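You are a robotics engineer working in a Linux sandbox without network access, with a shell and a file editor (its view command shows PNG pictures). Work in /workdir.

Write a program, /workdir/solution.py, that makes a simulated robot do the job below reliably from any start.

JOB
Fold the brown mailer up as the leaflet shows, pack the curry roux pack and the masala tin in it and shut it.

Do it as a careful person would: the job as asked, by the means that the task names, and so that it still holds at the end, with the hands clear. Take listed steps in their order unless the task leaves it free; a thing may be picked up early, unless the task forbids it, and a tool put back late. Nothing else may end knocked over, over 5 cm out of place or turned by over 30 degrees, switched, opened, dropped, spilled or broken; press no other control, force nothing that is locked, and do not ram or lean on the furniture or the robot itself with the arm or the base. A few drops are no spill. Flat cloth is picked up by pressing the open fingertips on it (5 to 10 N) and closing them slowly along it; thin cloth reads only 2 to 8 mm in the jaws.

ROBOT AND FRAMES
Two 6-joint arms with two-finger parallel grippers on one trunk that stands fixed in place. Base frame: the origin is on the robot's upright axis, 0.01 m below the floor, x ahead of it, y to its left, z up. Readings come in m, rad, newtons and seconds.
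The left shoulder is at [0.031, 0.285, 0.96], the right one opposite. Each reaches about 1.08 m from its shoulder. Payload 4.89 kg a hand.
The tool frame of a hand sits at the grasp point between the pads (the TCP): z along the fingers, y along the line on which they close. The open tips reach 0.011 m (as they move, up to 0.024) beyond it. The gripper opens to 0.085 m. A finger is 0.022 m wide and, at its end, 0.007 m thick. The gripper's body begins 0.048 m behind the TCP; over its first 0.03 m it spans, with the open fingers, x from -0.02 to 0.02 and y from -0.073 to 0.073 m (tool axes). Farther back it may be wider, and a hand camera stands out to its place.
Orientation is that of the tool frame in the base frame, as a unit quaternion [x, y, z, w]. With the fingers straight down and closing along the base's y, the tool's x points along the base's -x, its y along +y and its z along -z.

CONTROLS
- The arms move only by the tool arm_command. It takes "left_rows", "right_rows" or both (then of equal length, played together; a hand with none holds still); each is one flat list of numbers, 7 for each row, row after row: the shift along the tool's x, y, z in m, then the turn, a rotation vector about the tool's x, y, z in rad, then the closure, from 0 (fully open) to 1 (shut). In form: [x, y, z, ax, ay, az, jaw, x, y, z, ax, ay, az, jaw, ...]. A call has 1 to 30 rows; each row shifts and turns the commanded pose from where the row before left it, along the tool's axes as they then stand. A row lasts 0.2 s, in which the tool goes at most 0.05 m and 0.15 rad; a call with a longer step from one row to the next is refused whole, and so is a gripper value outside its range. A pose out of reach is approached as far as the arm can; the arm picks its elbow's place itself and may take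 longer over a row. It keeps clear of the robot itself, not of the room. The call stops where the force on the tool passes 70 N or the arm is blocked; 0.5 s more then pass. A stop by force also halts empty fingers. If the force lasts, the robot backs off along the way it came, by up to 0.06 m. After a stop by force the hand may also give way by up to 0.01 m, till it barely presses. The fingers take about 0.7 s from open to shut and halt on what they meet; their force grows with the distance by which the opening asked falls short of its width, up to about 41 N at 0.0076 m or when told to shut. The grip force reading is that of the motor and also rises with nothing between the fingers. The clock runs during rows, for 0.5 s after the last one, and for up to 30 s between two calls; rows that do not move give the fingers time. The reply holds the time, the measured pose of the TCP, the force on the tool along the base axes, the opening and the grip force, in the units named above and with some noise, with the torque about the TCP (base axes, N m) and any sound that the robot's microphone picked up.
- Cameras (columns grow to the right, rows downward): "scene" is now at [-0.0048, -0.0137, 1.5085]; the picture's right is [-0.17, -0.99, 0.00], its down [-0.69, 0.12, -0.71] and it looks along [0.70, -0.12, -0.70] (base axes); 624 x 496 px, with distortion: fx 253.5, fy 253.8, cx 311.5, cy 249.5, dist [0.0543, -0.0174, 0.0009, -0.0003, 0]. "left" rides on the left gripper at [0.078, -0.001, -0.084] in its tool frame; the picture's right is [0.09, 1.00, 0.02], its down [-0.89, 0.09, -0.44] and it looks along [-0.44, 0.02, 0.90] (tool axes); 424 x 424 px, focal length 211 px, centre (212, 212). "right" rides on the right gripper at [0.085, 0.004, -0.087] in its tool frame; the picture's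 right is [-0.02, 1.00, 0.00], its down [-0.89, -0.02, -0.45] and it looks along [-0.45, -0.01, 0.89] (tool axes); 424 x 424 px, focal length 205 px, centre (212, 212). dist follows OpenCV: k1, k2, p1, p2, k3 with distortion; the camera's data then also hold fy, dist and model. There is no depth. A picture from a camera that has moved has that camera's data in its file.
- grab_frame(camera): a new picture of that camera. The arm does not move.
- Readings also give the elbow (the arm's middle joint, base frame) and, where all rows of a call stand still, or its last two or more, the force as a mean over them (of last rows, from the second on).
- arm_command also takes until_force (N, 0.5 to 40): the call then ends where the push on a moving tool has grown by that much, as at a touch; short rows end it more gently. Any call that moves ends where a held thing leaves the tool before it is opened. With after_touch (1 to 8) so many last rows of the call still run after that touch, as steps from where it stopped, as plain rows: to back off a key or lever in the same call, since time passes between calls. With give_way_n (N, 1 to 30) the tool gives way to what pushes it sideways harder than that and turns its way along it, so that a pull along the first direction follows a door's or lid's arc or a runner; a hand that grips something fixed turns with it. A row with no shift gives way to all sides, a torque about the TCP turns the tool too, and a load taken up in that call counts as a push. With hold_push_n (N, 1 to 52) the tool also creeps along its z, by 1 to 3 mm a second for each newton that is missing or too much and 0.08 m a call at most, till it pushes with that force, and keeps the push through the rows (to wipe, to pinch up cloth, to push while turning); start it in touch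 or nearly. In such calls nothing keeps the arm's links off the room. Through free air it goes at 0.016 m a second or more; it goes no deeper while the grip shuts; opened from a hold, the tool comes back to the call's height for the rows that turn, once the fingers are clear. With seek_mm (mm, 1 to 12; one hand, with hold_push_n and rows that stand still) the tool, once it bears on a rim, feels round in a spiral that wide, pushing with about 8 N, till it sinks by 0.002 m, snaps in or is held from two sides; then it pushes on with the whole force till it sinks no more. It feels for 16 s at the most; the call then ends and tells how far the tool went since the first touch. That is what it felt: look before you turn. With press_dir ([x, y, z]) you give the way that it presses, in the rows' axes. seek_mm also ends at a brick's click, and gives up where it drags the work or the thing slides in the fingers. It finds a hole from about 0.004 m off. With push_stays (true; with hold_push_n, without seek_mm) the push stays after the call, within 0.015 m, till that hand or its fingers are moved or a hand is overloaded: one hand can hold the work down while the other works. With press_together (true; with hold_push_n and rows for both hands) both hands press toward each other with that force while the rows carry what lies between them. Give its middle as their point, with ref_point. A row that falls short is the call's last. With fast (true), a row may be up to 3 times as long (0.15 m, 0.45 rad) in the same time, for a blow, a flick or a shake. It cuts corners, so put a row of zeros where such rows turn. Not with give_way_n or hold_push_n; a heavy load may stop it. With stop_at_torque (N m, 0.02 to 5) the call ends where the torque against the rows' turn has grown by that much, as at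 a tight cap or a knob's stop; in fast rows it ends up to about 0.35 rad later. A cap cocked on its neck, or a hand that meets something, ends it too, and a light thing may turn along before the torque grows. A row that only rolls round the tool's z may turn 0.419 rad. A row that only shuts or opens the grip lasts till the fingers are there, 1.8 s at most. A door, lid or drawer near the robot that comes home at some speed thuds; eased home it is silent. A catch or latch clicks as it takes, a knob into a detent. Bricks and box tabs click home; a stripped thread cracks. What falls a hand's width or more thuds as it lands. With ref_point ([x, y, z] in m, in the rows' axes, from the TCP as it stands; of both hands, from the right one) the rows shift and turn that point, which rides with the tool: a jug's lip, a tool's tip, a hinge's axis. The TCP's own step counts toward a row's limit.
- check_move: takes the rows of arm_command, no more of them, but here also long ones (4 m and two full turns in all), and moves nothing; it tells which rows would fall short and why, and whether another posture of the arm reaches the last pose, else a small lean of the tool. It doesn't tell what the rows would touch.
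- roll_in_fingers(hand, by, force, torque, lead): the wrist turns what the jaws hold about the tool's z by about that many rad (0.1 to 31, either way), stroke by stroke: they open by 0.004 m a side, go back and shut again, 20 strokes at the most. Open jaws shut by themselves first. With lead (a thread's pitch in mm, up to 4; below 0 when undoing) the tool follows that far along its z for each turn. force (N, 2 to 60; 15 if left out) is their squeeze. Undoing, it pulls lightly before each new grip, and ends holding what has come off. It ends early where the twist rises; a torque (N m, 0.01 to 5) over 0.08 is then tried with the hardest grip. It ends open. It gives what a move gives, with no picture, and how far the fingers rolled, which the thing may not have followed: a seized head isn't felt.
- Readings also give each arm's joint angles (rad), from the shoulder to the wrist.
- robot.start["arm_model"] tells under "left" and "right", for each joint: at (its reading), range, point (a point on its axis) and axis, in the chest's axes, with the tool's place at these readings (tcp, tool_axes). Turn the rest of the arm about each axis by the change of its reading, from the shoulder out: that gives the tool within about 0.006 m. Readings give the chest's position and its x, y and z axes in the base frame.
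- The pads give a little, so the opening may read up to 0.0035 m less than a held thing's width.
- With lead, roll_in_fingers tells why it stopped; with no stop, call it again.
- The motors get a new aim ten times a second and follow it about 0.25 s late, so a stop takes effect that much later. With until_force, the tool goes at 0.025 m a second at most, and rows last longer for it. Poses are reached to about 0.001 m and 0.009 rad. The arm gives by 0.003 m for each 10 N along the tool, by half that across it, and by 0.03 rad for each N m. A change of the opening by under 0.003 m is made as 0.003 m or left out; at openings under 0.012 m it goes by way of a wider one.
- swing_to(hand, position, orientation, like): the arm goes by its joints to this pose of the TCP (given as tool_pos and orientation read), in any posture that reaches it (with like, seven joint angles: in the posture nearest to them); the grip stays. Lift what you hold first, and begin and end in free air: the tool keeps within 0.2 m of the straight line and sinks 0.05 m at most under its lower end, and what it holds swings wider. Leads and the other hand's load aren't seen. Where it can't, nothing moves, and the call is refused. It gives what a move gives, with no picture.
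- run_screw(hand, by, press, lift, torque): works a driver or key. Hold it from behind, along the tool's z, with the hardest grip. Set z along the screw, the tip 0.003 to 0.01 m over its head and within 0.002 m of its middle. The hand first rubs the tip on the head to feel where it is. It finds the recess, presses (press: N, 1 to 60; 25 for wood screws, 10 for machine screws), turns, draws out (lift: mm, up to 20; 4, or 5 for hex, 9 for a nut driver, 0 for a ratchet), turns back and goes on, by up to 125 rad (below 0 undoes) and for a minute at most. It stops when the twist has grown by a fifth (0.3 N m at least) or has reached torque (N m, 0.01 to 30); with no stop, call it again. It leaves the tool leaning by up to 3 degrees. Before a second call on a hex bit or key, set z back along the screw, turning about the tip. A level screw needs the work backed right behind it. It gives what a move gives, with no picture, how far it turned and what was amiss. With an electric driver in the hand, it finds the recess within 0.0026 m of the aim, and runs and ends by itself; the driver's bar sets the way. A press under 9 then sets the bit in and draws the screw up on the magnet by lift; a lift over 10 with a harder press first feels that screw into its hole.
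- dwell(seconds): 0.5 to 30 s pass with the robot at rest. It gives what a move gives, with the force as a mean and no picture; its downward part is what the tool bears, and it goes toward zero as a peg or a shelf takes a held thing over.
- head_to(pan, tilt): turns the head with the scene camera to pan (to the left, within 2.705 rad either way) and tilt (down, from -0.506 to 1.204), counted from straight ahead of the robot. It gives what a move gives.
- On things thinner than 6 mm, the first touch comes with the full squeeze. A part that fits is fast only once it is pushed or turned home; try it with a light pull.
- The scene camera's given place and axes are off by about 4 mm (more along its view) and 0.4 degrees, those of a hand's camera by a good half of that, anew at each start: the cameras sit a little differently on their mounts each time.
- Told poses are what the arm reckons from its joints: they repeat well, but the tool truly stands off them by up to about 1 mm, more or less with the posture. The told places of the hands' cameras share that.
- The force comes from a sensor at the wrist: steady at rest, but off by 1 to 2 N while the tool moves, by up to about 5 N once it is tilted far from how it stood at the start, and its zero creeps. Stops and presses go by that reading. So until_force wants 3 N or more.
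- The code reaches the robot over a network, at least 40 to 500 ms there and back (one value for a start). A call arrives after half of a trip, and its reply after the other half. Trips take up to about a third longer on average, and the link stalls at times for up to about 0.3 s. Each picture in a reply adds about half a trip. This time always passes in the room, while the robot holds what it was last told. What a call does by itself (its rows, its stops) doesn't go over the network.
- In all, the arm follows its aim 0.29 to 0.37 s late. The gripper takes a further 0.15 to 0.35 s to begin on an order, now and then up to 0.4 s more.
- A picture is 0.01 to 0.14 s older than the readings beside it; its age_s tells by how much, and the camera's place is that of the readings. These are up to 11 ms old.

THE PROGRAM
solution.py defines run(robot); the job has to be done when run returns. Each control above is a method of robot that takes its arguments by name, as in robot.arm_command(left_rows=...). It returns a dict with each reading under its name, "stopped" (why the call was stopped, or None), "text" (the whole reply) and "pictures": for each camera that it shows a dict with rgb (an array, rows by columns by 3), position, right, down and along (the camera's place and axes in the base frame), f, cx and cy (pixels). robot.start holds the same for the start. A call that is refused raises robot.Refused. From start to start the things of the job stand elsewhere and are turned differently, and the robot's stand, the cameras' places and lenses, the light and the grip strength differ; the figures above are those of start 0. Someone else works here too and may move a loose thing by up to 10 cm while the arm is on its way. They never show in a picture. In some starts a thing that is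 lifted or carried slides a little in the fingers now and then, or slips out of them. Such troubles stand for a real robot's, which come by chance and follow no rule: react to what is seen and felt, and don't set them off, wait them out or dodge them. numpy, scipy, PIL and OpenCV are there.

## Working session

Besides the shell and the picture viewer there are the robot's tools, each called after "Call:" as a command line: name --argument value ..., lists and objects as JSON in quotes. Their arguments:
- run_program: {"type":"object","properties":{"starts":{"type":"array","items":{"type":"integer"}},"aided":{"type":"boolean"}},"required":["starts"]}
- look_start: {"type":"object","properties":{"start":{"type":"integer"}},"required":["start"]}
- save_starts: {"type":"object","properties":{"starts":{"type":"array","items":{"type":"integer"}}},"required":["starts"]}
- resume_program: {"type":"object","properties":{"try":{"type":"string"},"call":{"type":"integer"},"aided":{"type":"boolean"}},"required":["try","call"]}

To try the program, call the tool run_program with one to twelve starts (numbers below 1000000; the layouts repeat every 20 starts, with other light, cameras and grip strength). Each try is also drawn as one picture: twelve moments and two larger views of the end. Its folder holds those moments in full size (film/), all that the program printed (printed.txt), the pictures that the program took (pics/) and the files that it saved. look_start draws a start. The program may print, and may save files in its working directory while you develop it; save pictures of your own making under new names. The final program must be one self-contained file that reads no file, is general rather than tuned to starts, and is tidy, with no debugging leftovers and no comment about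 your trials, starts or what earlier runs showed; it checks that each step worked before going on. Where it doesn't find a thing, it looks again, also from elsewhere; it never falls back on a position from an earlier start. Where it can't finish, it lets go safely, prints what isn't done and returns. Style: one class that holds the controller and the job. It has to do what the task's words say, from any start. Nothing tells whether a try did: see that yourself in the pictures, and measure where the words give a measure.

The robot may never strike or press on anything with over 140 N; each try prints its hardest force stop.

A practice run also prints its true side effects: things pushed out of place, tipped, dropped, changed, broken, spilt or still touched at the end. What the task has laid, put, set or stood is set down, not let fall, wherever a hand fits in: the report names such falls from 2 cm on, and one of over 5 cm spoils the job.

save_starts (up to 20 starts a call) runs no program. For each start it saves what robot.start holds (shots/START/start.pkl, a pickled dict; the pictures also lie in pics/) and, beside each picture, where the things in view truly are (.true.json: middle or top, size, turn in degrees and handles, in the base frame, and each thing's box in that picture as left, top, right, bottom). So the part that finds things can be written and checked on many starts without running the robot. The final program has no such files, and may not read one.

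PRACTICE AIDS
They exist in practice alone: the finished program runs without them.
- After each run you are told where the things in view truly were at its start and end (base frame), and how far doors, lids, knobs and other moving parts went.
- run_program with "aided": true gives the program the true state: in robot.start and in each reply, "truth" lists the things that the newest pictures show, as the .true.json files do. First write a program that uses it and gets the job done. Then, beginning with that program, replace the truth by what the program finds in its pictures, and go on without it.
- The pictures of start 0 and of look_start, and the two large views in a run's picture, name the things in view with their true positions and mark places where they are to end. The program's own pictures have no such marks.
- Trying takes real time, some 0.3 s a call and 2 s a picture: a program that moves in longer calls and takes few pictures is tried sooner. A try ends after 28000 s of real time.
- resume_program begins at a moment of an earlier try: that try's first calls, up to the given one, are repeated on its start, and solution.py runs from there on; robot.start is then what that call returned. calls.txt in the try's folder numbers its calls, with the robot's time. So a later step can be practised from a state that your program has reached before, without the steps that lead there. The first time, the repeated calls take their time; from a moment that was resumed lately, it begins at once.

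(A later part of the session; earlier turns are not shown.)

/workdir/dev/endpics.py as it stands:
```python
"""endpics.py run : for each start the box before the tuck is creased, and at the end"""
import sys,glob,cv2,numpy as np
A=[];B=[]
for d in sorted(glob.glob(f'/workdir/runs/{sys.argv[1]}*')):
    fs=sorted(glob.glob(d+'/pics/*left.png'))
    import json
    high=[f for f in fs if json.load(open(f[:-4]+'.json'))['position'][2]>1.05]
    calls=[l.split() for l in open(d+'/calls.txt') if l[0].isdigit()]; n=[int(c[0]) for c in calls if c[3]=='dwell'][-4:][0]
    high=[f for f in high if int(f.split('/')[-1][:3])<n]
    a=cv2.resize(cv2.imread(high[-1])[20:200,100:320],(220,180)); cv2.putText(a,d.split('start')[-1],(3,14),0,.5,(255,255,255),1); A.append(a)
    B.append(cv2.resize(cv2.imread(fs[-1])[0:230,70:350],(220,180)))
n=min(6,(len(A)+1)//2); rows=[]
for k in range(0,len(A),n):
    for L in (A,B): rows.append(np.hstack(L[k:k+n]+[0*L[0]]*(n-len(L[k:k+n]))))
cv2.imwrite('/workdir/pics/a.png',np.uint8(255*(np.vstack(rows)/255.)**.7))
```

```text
start 129: the program ran to its end; ended at 1001 s after 393 calls; force stops 0; side effects: none; picture: runs/048_start129/film.png
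truly, at the start (base frame, m): brown mailer middle [0.706, 0.019, 0.732], turned -89.0 degrees; curry roux pack middle [0.927, 0.271, 0.74], turned -180.0 degrees; brown mailer inside top [0.71, 0.019, 0.733], turned -89.0 degrees; masala tin middle [0.865, -0.228, 0.739], turned 95.0 degrees; brown mailer left inner wall middle [0.704, 0.213, 0.732], turned to -0.0 degrees (shut 90.0, open 0.0); brown mailer left front ear middle [0.623, 0.131, 0.732], turned to -0.0 degrees (shut 90.0, open 0.0); brown mailer left wall top middle [0.704, 0.179, 0.732], turned to -0.0 degrees (shut 90.0, open 0.0); brown mailer left outer wall middle [0.705, 0.144, 0.732], turned to -0.0 degrees (shut 90.0, open 0.0); brown mailer right inner wall middle [0.708, -0.175, 0.732], turned to -0.0 degrees (shut 90.0, open 0.0); brown mailer right front ear middle [0.626, -0.094, 0.732], turned to -0.0 degrees (shut 90.0, open 0.0); brown mailer right wall top middle [0.708, -0.141, 0.732], turned to -0.0 degrees (shut 90.0, open 0.0); brown mailer left back ear middle [0.786, 0.133, 0.732], turned to 0.0 degrees (shut 90.0, open 0.0); brown mailer right outer wall middle [0.707, -0.106, 0.732], turned to -0.0 degrees (shut 90.0, open 0.0); brown mailer front wall middle [0.623, 0.018, 0.732], turned to -0.0 degrees (shut 90.0, open 0.0); brown mailer back wall middle [0.789, 0.02, 0.732], turned to -0.0 degrees (shut 90.0, open 0.0); brown mailer left lid wing middle [0.869, 0.126, 0.732], turned to 0.0 degrees (shut 90.0, open 0.0)
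truly, at the end (base frame, m): brown mailer left wall top middle [0.682, 0.089, 0.795], turned to 92.9 degrees (shut 90.0, open 0.0); brown mailer right wall top middle [0.695, -0.091, 0.795], turned to 93.4 degrees (shut 90.0, open 0.0); brown mailer left lid wing middle [0.684, 0.077, 0.77], turned to 100.0 degrees (shut 90.0, open 0.0); brown mailer right lid wing middle [0.696, -0.078, 0.77], turned to 99.9 degrees (shut 90.0, open 0.0); brown mailer left outer wall middle [0.682, 0.093, 0.764], turned to 89.6 degrees (shut 90.0, open 0.0); brown mailer right outer wall middle [0.695, -0.094, 0.764], turned to 89.6 degrees (shut 90.0, open 0.0); brown mailer left inner wall middle [0.682, 0.086, 0.764], turned to 86.5 degrees (shut 90.0, open 0.0); brown mailer right inner wall middle [0.695, -0.087, 0.764], turned to 85.9 degrees (shut 90.0, open 0.0); brown mailer lid middle [0.689, -0.001, 0.793], turned to 91.5 degrees (shut 90.0, open 0.0); brown mailer back wall middle [0.739, 0.003, 0.764], turned to 91.2 degrees (shut 90.0, open 0.0); brown mailer front wall middle [0.637, -0.004, 0.763], turned to 89.2 degrees (shut 90.0, open 0.0)
truly, parts that move: brown mailer left inner wall turns from 90 (shut) to 0 (open) degrees: -0 at the start, -0 to 102.7 on the way, 86.5 at the end; brown mailer left front ear turns from 90 (shut) to 0 (open) degrees: -0 at the start, -35.1 to 166 on the way, 90 at the end; brown mailer left wall top turns from 90 (shut) to 0 (open) degrees: -0 at the start, -0 to 98.6 on the way, 92.9 at the end; brown mailer left outer wall turns from 90 (shut) to 0 (open) degrees: -0 at the start, -0.1 to 90.6 on the way, 89.6 at the end; brown mailer right inner wall turns from 90 (shut) to 0 (open) degrees: -0 at the start, -0 to 103.6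 on the way, 85.9 at the end; brown mailer right front ear turns from 90 (shut) to 0 (open) degrees: -0 at the start, -35.1 to 167 on the way, 89.9 at the end; brown mailer right wall top turns from 90 (shut) to 0 (open) degrees: -0 at the start, -0 to 98.5 on the way, 93.4 at the end; brown mailer left back ear turns from 90 (shut) to 0 (open) degrees: 0 at the start, -35.1 to 158.7 on the way, 89.9 at the end
Trouble with making room on the right: the fingers found nothing to bear on.

start 130: the program ran to its end; ended at 1170 s after 409 calls; force stops 0; side effects: none; picture: runs/048_start130/film.png
truly, at the start (base frame, m): brown mailer middle [0.75, 0.082, 0.748], turned -139.0 degrees; curry roux pack middle [1.009, 0.272, 0.755], turned 23.0 degrees; brown mailer inside top [0.753, 0.079, 0.75], turned -139.0 degrees; masala tin middle [0.765, -0.271, 0.756], turned 120.0 degrees; brown mailer right inner wall middle [0.605, -0.046, 0.748], turned to -0.0 degrees (shut 90.0, open 0.0); brown mailer left front ear middle [0.781, 0.218, 0.748], turned to -0.0 degrees (shut 90.0, open 0.0); brown mailer right wall top middle [0.63, -0.023, 0.748], turned to -0.0 degrees (shut 90.0, open 0.0); brown mailer right back ear middle [0.719, -0.053, 0.748], turned to 0.0 degrees (shut 90.0, open 0.0); brown mailer front wall middle [0.696, 0.144, 0.748], turned to 0.0 degrees (shut 90.0, open 0.0); brown mailer right lid wing middle [0.78, -0.111, 0.748], turned to 0.0 degrees (shut 90.0, open 0.0); brown mailer right outer wall middle [0.656, 0.0, 0.748], turned to -0.0 degrees (shut 90.0, open 0.0); brown mailer left outer wall middle [0.844, 0.164, 0.748], turned to -0.0 degrees (shut 90.0, open 0.0); brown mailer left wall top middle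 [0.871, 0.187, 0.748], turned to -0.0 degrees (shut 90.0, open 0.0); brown mailer left inner wall middle [0.896, 0.21, 0.748], turned to -0.0 degrees (shut 90.0, open 0.0); brown mailer right front ear middle [0.612, 0.069, 0.748], turned to -0.0 degrees (shut 90.0, open 0.0); brown mailer back wall middle [0.805, 0.02, 0.748], turned to -0.0 degrees (shut 90.0, open 0.0)
truly, at the end (base frame, m): brown mailer left wall top middle [0.682, 0.09, 0.811], turned to 93.3 degrees (shut 90.0, open 0.0); brown mailer right wall top middle [0.693, -0.09, 0.811], turned to 93.3 degrees (shut 90.0, open 0.0); brown mailer left lid wing middle [0.684, 0.078, 0.786], turned to 100.2 degrees (shut 90.0, open 0.0); brown mailer right lid wing middle [0.694, -0.078, 0.786], turned to 100.7 degrees (shut 90.0, open 0.0); brown mailer left outer wall middle [0.682, 0.093, 0.78], turned to 89.6 degrees (shut 90.0, open 0.0); brown mailer left inner wall middle [0.682, 0.086, 0.78], turned to 86.1 degrees (shut 90.0, open 0.0); brown mailer right outer wall middle [0.693, -0.094, 0.78], turned to 89.6 degrees (shut 90.0, open 0.0); brown mailer right inner wall middle [0.693, -0.087, 0.78], turned to 86.0 degrees (shut 90.0, open 0.0); brown mailer lid middle [0.688, 0.0, 0.809], turned to 91.5 degrees (shut 90.0, open 0.0); brown mailer back wall middle [0.738, 0.003, 0.78], turned to 91.2 degrees (shut 90.0, open 0.0); brown mailer front wall middle [0.636, -0.003, 0.78], turned to 89.2 degrees (shut 90.0, open 0.0)
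truly, parts that move: brown mailer right inner wall turns from 90 (shut) to 0 (open) degrees: -0 at the start, -0 to 103.6 on the way, 86 at the end; brown mailer left front ear turns from 90 (shut) to 0 (open) degrees: -0 at the start, -41.2 to 166.6 on the way, 89.8 at the end; brown mailer right wall top turns from 90 (shut) to 0 (open) degrees: -0 at the start, -0 to 98.5 on the way, 93.3 at the end; brown mailer right back ear turns from 90 (shut) to 0 (open) degrees: 0 at the start, -36.8 to 160.3 on the way, 90 at the end; brown mailer front wall turns from 90 (shut) to 0 (open) degrees: 0 at the start, 0 to 150.1 on the way, 89.2 at the end; brown mailer right lid wing turns from 90 (shut) to 0 (open) degrees: 0 at the start, 0 to 168.4 on the way, 100.7 at the end; brown mailer right outer wall turns from 90 (shut) to 0 (open) degrees: -0 at the start, -0 to 90.4 on the way, 89.6 at the end; brown mailer left outer wall turns from 90 (shut) to 0 (open) degrees: -0 at the start, -0.1 to 90.7 on the way, 89.6 at the end

start 132: the program ran to its end; ended at 1045 s after 452 calls; force stops 0; side effects: none; picture: runs/048_start132/film.png
truly, at the start (base frame, m): brown mailer middle [0.75, -0.112, 0.75], turned -112.0 degrees; curry roux pack middle [0.937, 0.183, 0.758], turned -55.0 degrees; brown mailer inside top [0.754, -0.113, 0.751], turned -112.0 degrees; masala tin middle [0.982, -0.372, 0.758], turned 161.0 degrees; brown mailer right inner wall middle [0.677, -0.291, 0.75], turned to -0.0 degrees (shut 90.0, open 0.0); brown mailer right wall top middle [0.69, -0.26, 0.75], turned to -0.0 degrees (shut 90.0, open 0.0); brown mailer right outer wall middle [0.703, -0.227, 0.75], turned to -0.0 degrees (shut 90.0, open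 0.0); brown mailer right front ear middle [0.632, -0.185, 0.75], turned to -0.0 degrees (shut 90.0, open 0.0); brown mailer right back ear middle [0.783, -0.247, 0.75], turned to 0.0 degrees (shut 90.0, open 0.0); brown mailer right lid wing middle [0.863, -0.271, 0.75], turned to 0.0 degrees (shut 90.0, open 0.0); brown mailer front wall middle [0.673, -0.08, 0.75], turned to 0.0 degrees (shut 90.0, open 0.0)
truly, at the end (base frame, m): brown mailer left wall top middle [0.66, 0.089, 0.813], turned to 92.6 degrees (shut 90.0, open 0.0); brown mailer right wall top middle [0.675, -0.091, 0.813], turned to 93.3 degrees (shut 90.0, open 0.0); brown mailer left lid wing middle [0.663, 0.076, 0.788], turned to 100.6 degrees (shut 90.0, open 0.0); brown mailer right lid wing middle [0.676, -0.079, 0.788], turned to 100.5 degrees (shut 90.0, open 0.0); brown mailer left outer wall middle [0.66, 0.092, 0.782], turned to 89.6 degrees (shut 90.0, open 0.0); brown mailer left inner wall middle [0.66, 0.085, 0.782], turned to 86.8 degrees (shut 90.0, open 0.0); brown mailer right outer wall middle [0.675, -0.095, 0.782], turned to 89.6 degrees (shut 90.0, open 0.0); brown mailer right inner wall middle [0.675, -0.087, 0.782], turned to 86.1 degrees (shut 90.0, open 0.0); brown mailer lid middle [0.668, -0.001, 0.81], turned to 91.5 degrees (shut 90.0, open 0.0); brown mailer back wall middle [0.718, 0.003, 0.781], turned to 91.2 degrees (shut 90.0, open 0.0); brown mailer front wall middle [0.616, -0.006, 0.781], turned to 89.2 degrees (shut 90.0, open 0.0)
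truly, parts that move: brown mailer right inner wall turns from 90 (shut) to 0 (open) degrees: -0 at the start, -0 to 104.2 on the way, 86.1 at the end; brown mailer right wall top turns from 90 (shut) to 0 (open) degrees: -0 at the start, -0 to 98.5 on the way, 93.3 at the end; brown mailer right outer wall turns from 90 (shut) to 0 (open) degrees: -0 at the start, -0 to 90.4 on the way, 89.6 at the end; brown mailer right front ear turns from 90 (shut) to 0 (open) degrees: -0 at the start, -40.3 to 167.9 on the way, 89.7 at the end; brown mailer right back ear turns from 90 (shut) to 0 (open) degrees: 0 at the start, -40.4 to 158.7 on the way, 90 at the end; brown mailer right lid wing turns from 90 (shut) to 0 (open) degrees: 0 at the start, 0 to 168.2 on the way, 100.5 at the end; brown mailer front wall turns from 90 (shut) to 0 (open) degrees: 0 at the start, 0 to 149.9 on the way, 89.2 at the end; brown mailer back wall turns from 90 (shut) to 0 (open) degrees: -0 at the start, -0 to 151.1 on the way, 91.2 at the end
Trouble with packing the masala tin: a move was stopped: stopped in row 7 (right hand): the held thing left the tool; the commanded pose is now the measured one.

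start 134: the program ran to its end; ended at 1231 s after 508 calls; force stops 0; side effects: none; picture: runs/048_start134/film.png
truly, at the start (base frame, m): brown mailer middle [0.845, -0.208, 0.737], turned 147.0 degrees; curry roux pack middle [0.969, 0.06, 0.745], turned -154.0 degrees; brown mailer inside top [0.842, -0.211, 0.739], turned 147.0 degrees; masala tin middle [0.831, -0.568, 0.744], turned -80.0 degrees; brown mailer right inner wall middle [0.681, -0.103, 0.737], turned to -0.0 degrees (shut 90.0, open 0.0); brown mailer right wall top middle [0.71, -0.122, 0.737], turned to -0.0 degrees (shut 90.0, open 0.0); brown mailer right front ear middle [0.794, -0.078, 0.737], turned to -0.0 degrees (shut 90.0, open 0.0); brown mailer right outer wall middle [0.739, -0.14, 0.737], turned to -0.0 degrees (shut 90.0, open 0.0); brown mailer right back ear middle [0.706, -0.216, 0.737], turned to 0.0 degrees (shut 90.0, open 0.0); brown mailer front wall middle [0.889, -0.138, 0.737], turned to 0.0 degrees (shut 90.0, open 0.0); brown mailer right lid wing middle [0.668, -0.289, 0.737], turned to 0.0 degrees (shut 90.0, open 0.0)
truly, at the end (base frame, m): brown mailer left wall top middle [0.767, 0.091, 0.8], turned to 93.2 degrees (shut 90.0, open 0.0); brown mailer right wall top middle [0.778, -0.089, 0.8], turned to 93.4 degrees (shut 90.0, open 0.0); brown mailer left lid wing middle [0.769, 0.079, 0.776], turned to 100.2 degrees (shut 90.0, open 0.0); brown mailer right lid wing middle [0.779, -0.077, 0.775], turned to 99.6 degrees (shut 90.0, open 0.0); brown mailer left outer wall middle [0.766, 0.094, 0.769], turned to 89.6 degrees (shut 90.0, open 0.0); brown mailer right outer wall middle [0.779, -0.092, 0.769], turned to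 89.6 degrees (shut 90.0, open 0.0); brown mailer left inner wall middle [0.767, 0.087, 0.769], turned to 86.1 degrees (shut 90.0, open 0.0); brown mailer right inner wall middle [0.778, -0.085, 0.769], turned to 86.0 degrees (shut 90.0, open 0.0); brown mailer lid middle [0.773, 0.001, 0.798], turned to 91.5 degrees (shut 90.0, open 0.0); brown mailer front wall middle [0.721, -0.002, 0.769], turned to 89.2 degrees (shut 90.0, open 0.0); brown mailer back wall middle [0.823, 0.004, 0.769], turned to 91.2 degrees (shut 90.0, open 0.0)
truly, parts that move: brown mailer right inner wall turns from 90 (shut) to 0 (open) degrees: -0 at the start, -0.3 to 103.1 on the way, 86 at the end; brown mailer right wall top turns from 90 (shut) to 0 (open) degrees: -0 at the start, -0.8 to 98.5 on the way, 93.4 at the end; brown mailer right front ear turns from 90 (shut) to 0 (open) degrees: -0 at the start, -42.5 to 166.1 on the way, 89.5 at the end; brown mailer right outer wall turns from 90 (shut) to 0 (open) degrees: -0 at the start, -0.2 to 90.4 on the way, 89.6 at the end; brown mailer right back ear turns from 90 (shut) to 0 (open) degrees: 0 at the start, -41.9 to 160.7 on the way, 90 at the end; brown mailer front wall turns from 90 (shut) to 0 (open) degrees: 0 at the start, 0 to 150.4 on the way, 89.2 at the end; brown mailer right lid wing turns from 90 (shut) to 0 (open) degrees: 0 at the start, 0 to 166.7 on the way, 99.6 at the end; brown mailer back wall turns from 90 (shut) to 0 (open) degrees: -0 at the start, -0.1 to 151.5 on the way, 91.2 at the end
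Trouble with packing the curry roux pack: a move was stopped: stopped in row 11 (left hand): the held thing left the tool; the commanded pose is now the measured one.

start 136: the program ran to its end; ended at 1139 s after 399 calls; force stops 0; side effects: none; picture: runs/048_start136/film.png
truly, at the start (base frame, m): brown mailer middle [0.758, -0.045, 0.738], turned -72.0 degrees; curry roux pack middle [0.959, 0.316, 0.745], turned 80.0 degrees; brown mailer inside top [0.762, -0.044, 0.739], turned -72.0 degrees; masala tin middle [0.871, -0.299, 0.745], turned -79.0 degrees; brown mailer left inner wall middle [0.698, 0.14, 0.738], turned to -0.0 degrees (shut 90.0, open 0.0); brown mailer right front ear middle [0.715, -0.177, 0.738], turned to -0.0 degrees (shut 90.0, open 0.0); brown mailer left wall top middle [0.709, 0.107, 0.738], turned to -0.0 degrees (shut 90.0, open 0.0); brown mailer left outer wall middle [0.719, 0.074, 0.738], turned to -0.0 degrees (shut 90.0, open 0.0); brown mailer front wall middle [0.679, -0.07, 0.738], turned to 0.0 degrees (shut 90.0, open 0.0); brown mailer left back ear middle [0.801, 0.087, 0.738], turned to 0.0 degrees (shut 90.0, open 0.0); brown mailer left front ear middle [0.646, 0.037, 0.738], turned to -0.0 degrees (shut 90.0, open 0.0); brown mailer right outer wall middle [0.796, -0.164, 0.738], turned to -0.0 degrees (shut 90.0, open 0.0); brown mailer right wall top middle [0.807, -0.197, 0.738], turned to -0.0 degrees (shut 90.0, open 0.0); brown mailer right inner wall middle [0.817, -0.229, 0.738], turned to -0.0 degrees (shut 90.0, open 0.0); brown mailer left lid wing middle [0.882, 0.106, 0.738], turned to 0.0 degrees (shut 90.0, open 0.0); brown mailer right back ear middle [0.87,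 -0.127, 0.738], turned to 0.0 degrees (shut 90.0, open 0.0)
truly, at the end (base frame, m): brown mailer right wall top middle [0.682, -0.089, 0.8], turned to 93.2 degrees (shut 90.0, open 0.0); brown mailer left wall top middle [0.666, 0.091, 0.8], turned to 93.2 degrees (shut 90.0, open 0.0); brown mailer right lid wing middle [0.683, -0.076, 0.776], turned to 100.2 degrees (shut 90.0, open 0.0); brown mailer left lid wing middle [0.669, 0.079, 0.776], turned to 100.1 degrees (shut 90.0, open 0.0); brown mailer right outer wall middle [0.683, -0.092, 0.769], turned to 89.6 degrees (shut 90.0, open 0.0); brown mailer left outer wall middle [0.666, 0.094, 0.769], turned to 89.6 degrees (shut 90.0, open 0.0); brown mailer right inner wall middle [0.682, -0.085, 0.77], turned to 86.1 degrees (shut 90.0, open 0.0); brown mailer left inner wall middle [0.667, 0.087, 0.77], turned to 86.1 degrees (shut 90.0, open 0.0); brown mailer lid middle [0.675, 0.001, 0.798], turned to 91.5 degrees (shut 90.0, open 0.0); brown mailer front wall middle [0.623, -0.003, 0.769], turned to 89.2 degrees (shut 90.0, open 0.0); brown mailer back wall middle [0.725, 0.006, 0.769], turned to 91.2 degrees (shut 90.0, open 0.0)
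truly, parts that move: brown mailer left inner wall turns from 90 (shut) to 0 (open) degrees: -0 at the start, -0 to 103.4 on the way, 86.1 at the end; brown mailer right front ear turns from 90 (shut) to 0 (open) degrees: -0 at the start, -38.6 to 168.1 on the way, 89.5 at the end; brown mailer left wall top turns from 90 (shut) to 0 (open) degrees: -0 at the start, -0 to 98.5 on the way, 93.2 at the end; brown mailer left outer wall turns from 90 (shut) to 0 (open) degrees: -0 at the start, -0.1 to 90.7 on the way, 89.6 at the end; brown mailer front wall turns from 90 (shut) to 0 (open) degrees: 0 at the start, 0 to 149.5 on the way, 89.2 at the end; brown mailer left back ear turns from 90 (shut) to 0 (open) degrees: 0 at the start, -40.2 to 160.9 on the way, 90 at the end; brown mailer left front ear turns from 90 (shut) to 0 (open) degrees: -0 at the start, -38.6 to 167.8 on the way, 89.9 at the end; brown mailer right outer wall turns from 90 (shut) to 0 (open) degrees: -0 at the start, -0 to 90.5 on the way, 89.6 at the end

start 138: the program ran to its end; ended at 963 s after 392 calls; force stops 0; side effects: none; picture: runs/048_start138/film.png
truly, at the start (base frame, m): brown mailer middle [0.708, 0.088, 0.74], turned -78.0 degrees; curry roux pack middle [0.79, 0.337, 0.747], turned -33.0 degrees; brown mailer inside top [0.712, 0.089, 0.742], turned -78.0 degrees; masala tin middle [0.879, -0.151, 0.748], turned 2.0 degrees; brown mailer right inner wall middle [0.75, -0.101, 0.74], turned to -0.0 degrees (shut 90.0, open 0.0); brown mailer left inner wall middle [0.666, 0.277, 0.74], turned to -0.0 degrees (shut 90.0, open 0.0); brown mailer left front ear middle [0.604, 0.18, 0.74], turned to -0.0 degrees (shut 90.0, open 0.0);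 brown mailer left wall top middle [0.674, 0.244, 0.74], turned to -0.0 degrees (shut 90.0, open 0.0); brown mailer right wall top middle [0.742, -0.068, 0.74], turned to -0.0 degrees (shut 90.0, open 0.0); brown mailer right front ear middle [0.652, -0.04, 0.74], turned to -0.0 degrees (shut 90.0, open 0.0); brown mailer left outer wall middle [0.681, 0.21, 0.74], turned to -0.0 degrees (shut 90.0, open 0.0); brown mailer right outer wall middle [0.735, -0.034, 0.74], turned to -0.0 degrees (shut 90.0, open 0.0); brown mailer left back ear middle [0.763, 0.215, 0.74], turned to 0.0 degrees (shut 90.0, open 0.0); brown mailer right back ear middle [0.812, -0.005, 0.74], turned to 0.0 degrees (shut 90.0, open 0.0); brown mailer front wall middle [0.627, 0.07, 0.74], turned to 0.0 degrees (shut 90.0, open 0.0); brown mailer back wall middle [0.789, 0.106, 0.74], turned to -0.0 degrees (shut 90.0, open 0.0)
truly, at the end (base frame, m): brown mailer right wall top middle [0.669, -0.09, 0.803], turned to 93.3 degrees (shut 90.0, open 0.0); brown mailer left wall top middle [0.658, 0.09, 0.803], turned to 93.3 degrees (shut 90.0, open 0.0); brown mailer right lid wing middle [0.67, -0.078, 0.778], turned to 99.9 degrees (shut 90.0, open 0.0); brown mailer left lid wing middle [0.66, 0.077, 0.778], turned to 100.8 degrees (shut 90.0, open 0.0); brown mailer right outer wall middle [0.669, -0.094, 0.772], turned to 89.6 degrees (shut 90.0, open 0.0); brown mailer right inner wall middle [0.669, -0.086, 0.772], turned to 86.0 degrees (shut 90.0, open 0.0); brown mailer left outer wall middle [0.658, 0.093, 0.772], turned to 89.6 degrees (shut 90.0, open 0.0); brown mailer left inner wall middle [0.658, 0.086, 0.772], turned to 86.0 degrees (shut 90.0, open 0.0); brown mailer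 lid middle [0.664, 0.0, 0.801], turned to 91.5 degrees (shut 90.0, open 0.0); brown mailer front wall middle [0.612, -0.003, 0.772], turned to 89.2 degrees (shut 90.0, open 0.0); brown mailer back wall middle [0.714, 0.003, 0.772], turned to 91.2 degrees (shut 90.0, open 0.0)
truly, parts that move: brown mailer right inner wall turns from 90 (shut) to 0 (open) degrees: -0 at the start, -0 to 103.8 on the way, 86 at the end; brown mailer left inner wall turns from 90 (shut) to 0 (open) degrees: -0 at the start, -0 to 102.4 on the way, 86 at the end; brown mailer left front ear turns from 90 (shut) to 0 (open) degrees: -0 at the start, -42.7 to 167.9 on the way, 89.8 at the end; brown mailer left wall top turns from 90 (shut) to 0 (open) degrees: -0 at the start, -0 to 98.5 on the way, 93.3 at the end; brown mailer right wall top turns from 90 (shut) to 0 (open) degrees: -0 at the start, -0 to 98.5 on the way, 93.3 at the end; brown mailer right front ear turns from 90 (shut) to 0 (open) degrees: -0 at the start, -42.7 to 167 on the way, 89.5 at the end; brown mailer left outer wall turns from 90 (shut) to 0 (open) degrees: -0 at the start, -0.1 to 90.7 on the way, 89.6 at the end; brown mailer right outer wall turns from 90 (shut) to 0 (open) degrees: -0 at the start, -0 to 90.4 on the way, 89.6 at the end

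start 139: the program ran to its end; ended at 1052 s after 420 calls; force stops 0; side effects: none; picture: runs/048_start139/film.png
truly, at the start (base frame, m): brown mailer middle [0.771, -0.048, 0.742], turned 149.0 degrees; curry roux pack middle [0.936, 0.224, 0.749], turned -42.0 degrees; brown mailer inside top [0.769, -0.051, 0.744], turned 149.0 degrees; masala tin middle [0.744, -0.398, 0.75], turned 21.0 degrees; brown mailer right inner wall middle [0.604, 0.051, 0.742], turned to -0.0 degrees (shut 90.0, open 0.0); brown mailer tuck flap middle [0.647, -0.256, 0.742], turned to -0.0 degrees (shut 90.0, open 0.0); brown mailer right wall top middle [0.633, 0.034, 0.742], turned to -0.0 degrees (shut 90.0, open 0.0); brown mailer lid middle [0.687, -0.189, 0.742], turned to -0.0 degrees (shut 90.0, open 0.0); brown mailer right front ear middle [0.715, 0.08, 0.742], turned to -0.0 degrees (shut 90.0, open 0.0); brown mailer right lid wing middle [0.596, -0.136, 0.742], turned to 0.0 degrees (shut 90.0, open 0.0); brown mailer right outer wall middle [0.663, 0.016, 0.742], turned to -0.0 degrees (shut 90.0, open 0.0); brown mailer left lid wing middle [0.777, -0.243, 0.742], turned to 0.0 degrees (shut 90.0, open 0.0); brown mailer back wall middle [0.728, -0.119, 0.742], turned to -0.0 degrees (shut 90.0, open 0.0); brown mailer right back ear middle [0.632, -0.061, 0.742], turned to 0.0 degrees (shut 90.0, open 0.0); brown mailer left back ear middle [0.826, -0.175, 0.742], turned to 0.0 degrees (shut 90.0, open 0.0); brown mailer front wall middle [0.813, 0.023, 0.742], turned to 0.0 degrees (shut 90.0, open 0.0)
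truly, at the end (base frame, m): brown mailer right wall top middle [0.669, -0.092, 0.805], turned to 93.4 degrees (shut 90.0, open 0.0); brown mailer left wall top middle [0.654, 0.088, 0.805], turned to 93.0 degrees (shut 90.0, open 0.0); brown mailer right lid wing middle [0.669, -0.079, 0.78], turned to 100.1 degrees (shut 90.0, open 0.0); brown mailer left lid wing middle [0.656, 0.076, 0.78], turned to 100.6 degrees (shut 90.0, open 0.0); brown mailer right outer wall middle [0.669, -0.095, 0.774], turned to 89.6 degrees (shut 90.0, open 0.0); brown mailer right inner wall middle [0.668, -0.088, 0.774], turned to 85.9 degrees (shut 90.0, open 0.0); brown mailer left outer wall middle [0.654, 0.091, 0.774], turned to 89.6 degrees (shut 90.0, open 0.0); brown mailer left inner wall middle [0.654, 0.084, 0.774], turned to 86.3 degrees (shut 90.0, open 0.0); brown mailer lid middle [0.662, -0.002, 0.803], turned to 91.5 degrees (shut 90.0, open 0.0); brown mailer front wall middle [0.61, -0.006, 0.774], turned to 89.2 degrees (shut 90.0, open 0.0); brown mailer back wall middle [0.712, 0.002, 0.774], turned to 91.2 degrees (shut 90.0, open 0.0)
truly, parts that move: brown mailer right inner wall turns from 90 (shut) to 0 (open) degrees: -0 at the start, -0.5 to 103 on the way, 85.9 at the end; brown mailer tuck flap turns from 90 (shut) to 0 (open) degrees: -0 at the start, -0.6 to 115.3 on the way, 88.1 at the end; brown mailer right wall top turns from 90 (shut) to 0 (open) degrees: -0 at the start, -0.8 to 98.5 on the way, 93.4 at the end; brown mailer lid turns from 90 (shut) to 0 (open) degrees: -0 at the start, -16.9 to 91.5 on the way, 91.5 at the end; brown mailer right front ear turns from 90 (shut) to 0 (open) degrees: -0 at the start, -43.2 to 168.8 on the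 way, 89.5 at the end; brown mailer right lid wing turns from 90 (shut) to 0 (open) degrees: 0 at the start, 0 to 167.4 on the way, 100.1 at the end; brown mailer right outer wall turns from 90 (shut) to 0 (open) degrees: -0 at the start, -0.1 to 90.4 on the way, 89.6 at the end; brown mailer left lid wing turns from 90 (shut) to 0 (open) degrees: 0 at the start, 0 to 168.4 on the way, 100.6 at the end

start 147: the program ran to its end; ended at 1040 s after 394 calls; force stops 0; side effects: none; picture: runs/048_start147/film.png
truly, at the start (base frame, m): brown mailer middle [0.753, 0.076, 0.742], turned -86.0 degrees; curry roux pack middle [0.983, 0.39, 0.75], turned 91.0 degrees; brown mailer inside top [0.757, 0.077, 0.744], turned -86.0 degrees; masala tin middle [0.907, -0.109, 0.749], turned -24.0 degrees; brown mailer right inner wall middle [0.767, -0.117, 0.742], turned to -0.0 degrees (shut 90.0, open 0.0); brown mailer right front ear middle [0.679, -0.042, 0.742], turned to -0.0 degrees (shut 90.0, open 0.0); brown mailer right wall top middle [0.764, -0.083, 0.742], turned to -0.0 degrees (shut 90.0, open 0.0); brown mailer right outer wall middle [0.762, -0.048, 0.742], turned to -0.0 degrees (shut 90.0, open 0.0); brown mailer right back ear middle [0.842, -0.03, 0.742], turned to 0.0 degrees (shut 90.0, open 0.0); brown mailer front wall middle [0.67, 0.07, 0.742], turned to 0.0 degrees (shut 90.0, open 0.0); brown mailer left inner wall middle [0.738, 0.27, 0.742], turned to -0.0 degrees (shut 90.0, open 0.0); brown mailer left wall top middle [0.741, 0.236, 0.742], turned to -0.0 degrees (shut 90.0, open 0.0); brown mailer right lid wing middle [0.924, -0.016, 0.742], turned to 0.0 degrees (shut 90.0, open 0.0); brown mailer left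 front ear middle [0.663, 0.183, 0.742], turned to -0.0 degrees (shut 90.0, open 0.0); brown mailer back wall middle [0.836, 0.083, 0.742], turned to -0.0 degrees (shut 90.0, open 0.0); brown mailer left outer wall middle [0.744, 0.201, 0.742], turned to -0.0 degrees (shut 90.0, open 0.0)
truly, at the end (base frame, m): brown mailer left wall top middle [0.659, 0.09, 0.805], turned to 93.2 degrees (shut 90.0, open 0.0); brown mailer right wall top middle [0.669, -0.09, 0.805], turned to 93.4 degrees (shut 90.0, open 0.0); brown mailer left lid wing middle [0.661, 0.078, 0.78], turned to 100.3 degrees (shut 90.0, open 0.0); brown mailer right lid wing middle [0.67, -0.078, 0.78], turned to 100.5 degrees (shut 90.0, open 0.0); brown mailer left outer wall middle [0.659, 0.093, 0.774], turned to 89.6 degrees (shut 90.0, open 0.0); brown mailer right outer wall middle [0.67, -0.093, 0.774], turned to 89.6 degrees (shut 90.0, open 0.0); brown mailer left inner wall middle [0.659, 0.086, 0.774], turned to 86.2 degrees (shut 90.0, open 0.0); brown mailer right inner wall middle [0.669, -0.086, 0.774], turned to 86.0 degrees (shut 90.0, open 0.0); brown mailer lid middle [0.665, 0.0, 0.803], turned to 91.5 degrees (shut 90.0, open 0.0); brown mailer back wall middle [0.715, 0.003, 0.774], turned to 91.2 degrees (shut 90.0, open 0.0); brown mailer front wall middle [0.612, -0.003, 0.773], turned to 89.2 degrees (shut 90.0, open 0.0)
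truly, parts that move: brown mailer right inner wall turns from 90 (shut) to 0 (open) degrees: -0 at the start, -0 to 103.7 on the way, 86 at the end; brown mailer right front ear turns from 90 (shut) to 0 (open) degrees: -0 at the start, -35.9 to 166.1 on the way, 89.9 at the end; brown mailer right wall top turns from 90 (shut) to 0 (open) degrees: -0 at the start, -0 to 98.6 on the way, 93.4 at the end; brown mailer right outer wall turns from 90 (shut) to 0 (open) degrees: -0 at the start, -0 to 90.4 on the way, 89.6 at the end; brown mailer right back ear turns from 90 (shut) to 0 (open) degrees: 0 at the start, -41.4 to 161.6 on the way, 90 at the end; brown mailer front wall turns from 90 (shut) to 0 (open) degrees: 0 at the start, 0 to 148.8 on the way, 89.2 at the end; brown mailer left inner wall turns from 90 (shut) to 0 (open) degrees: -0 at the start, -0 to 101.9 on the way, 86.2 at the end; brown mailer left wall top turns from 90 (shut) to 0 (open) degrees: -0 at the start, -0 to 98.5 on the way, 93.2 at the end

start 155: the program ran to its end; ended at 1207 s after 438 calls; force stops 0; side effects: none; picture: runs/048_start155/film.png
truly, at the start (base frame, m): brown mailer middle [0.788, -0.212, 0.737], turned -125.0 degrees; curry roux pack middle [0.905, 0.076, 0.744], turned 31.0 degrees; brown mailer inside top [0.791, -0.215, 0.738], turned -125.0 degrees; masala tin middle [0.832, -0.446, 0.744], turned 39.0 degrees; brown mailer left front ear middle [0.785, -0.073, 0.737], turned to -0.0 degrees (shut 90.0, open 0.0); brown mailer front wall middle [0.72, -0.165, 0.737], turned to 0.0 degrees (shut 90.0, open 0.0)
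truly, at the end (base frame, m): brown mailer right wall top middle [0.699, -0.088, 0.8], turned to 93.3 degrees (shut 90.0, open 0.0); brown mailer left wall top middle [0.686, 0.092, 0.8], turned to 93.0 degrees (shut 90.0, open 0.0); brown mailer right lid wing middle [0.7, -0.076, 0.775], turned to 100.3 degrees (shut 90.0, open 0.0); brown mailer left lid wing middle [0.689, 0.079, 0.775], turned to 100.3 degrees (shut 90.0, open 0.0); brown mailer right outer wall middle [0.7, -0.092, 0.768], turned to 89.6 degrees (shut 90.0, open 0.0); brown mailer right inner wall middle [0.699, -0.084, 0.769], turned to 86.1 degrees (shut 90.0, open 0.0); brown mailer left outer wall middle [0.686, 0.095, 0.768], turned to 89.6 degrees (shut 90.0, open 0.0); brown mailer left inner wall middle [0.686, 0.088, 0.769], turned to 86.4 degrees (shut 90.0, open 0.0); brown mailer lid middle [0.693, 0.002, 0.797], turned to 91.5 degrees (shut 90.0, open 0.0); brown mailer front wall middle [0.641, -0.002, 0.768], turned to 89.2 degrees (shut 90.0, open 0.0); brown mailer back wall middle [0.743, 0.005, 0.768], turned to 91.2 degrees (shut 90.0, open 0.0)
truly, parts that move: brown mailer left front ear turns from 90 (shut) to 0 (open) degrees: -0 at the start, -40.2 to 167.2 on the way, 89.5 at the end; brown mailer front wall turns from 90 (shut) to 0 (open) degrees: 0 at the start, 0 to 149.8 on the way, 89.2 at the end; brown mailer left outer wall turns from 90 (shut) to 0 (open) degrees: -0 at the start, -0.1 to 90.7 on the way, 89.6 at the end; brown mailer left wall top turns from 90 (shut) to 0 (open) degrees: -0 at the start, -0 to 98.5 on the way, 93 at the end; brown mailer left inner wall turns from 90 (shut) to 0 (open) degrees: -0 at the start, -0 to 104.7 on the way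, 86.4 at the end; brown mailer left back ear turns from 90 (shut) to 0 (open) degrees: 0 at the start, -40.6 to 160.7 on the way, 90 at the end; brown mailer back wall turns from 90 (shut) to 0 (open) degrees: -0 at the start, -0 to 151.2 on the way, 91.2 at the end; brown mailer left lid wing turns from 90 (shut) to 0 (open) degrees: 0 at the start, 0 to 167.8 on the way, 100.3 at the end
Trouble with packing the masala tin: the fingers closed beside the masala tin.
```

```bash
cd /workdir && cmp solution.py bak/v7/solution.py && echo same && python3 dev/endpics.py 048 && ls runs | grep ^048 && wc -l solution.py
```

```text
same
048_start124
048_start126
048_start128
048_start129
048_start130
048_start132
048_start134
048_start136
048_start138
048_start139
048_start147
048_start155
1158 solution.py
```

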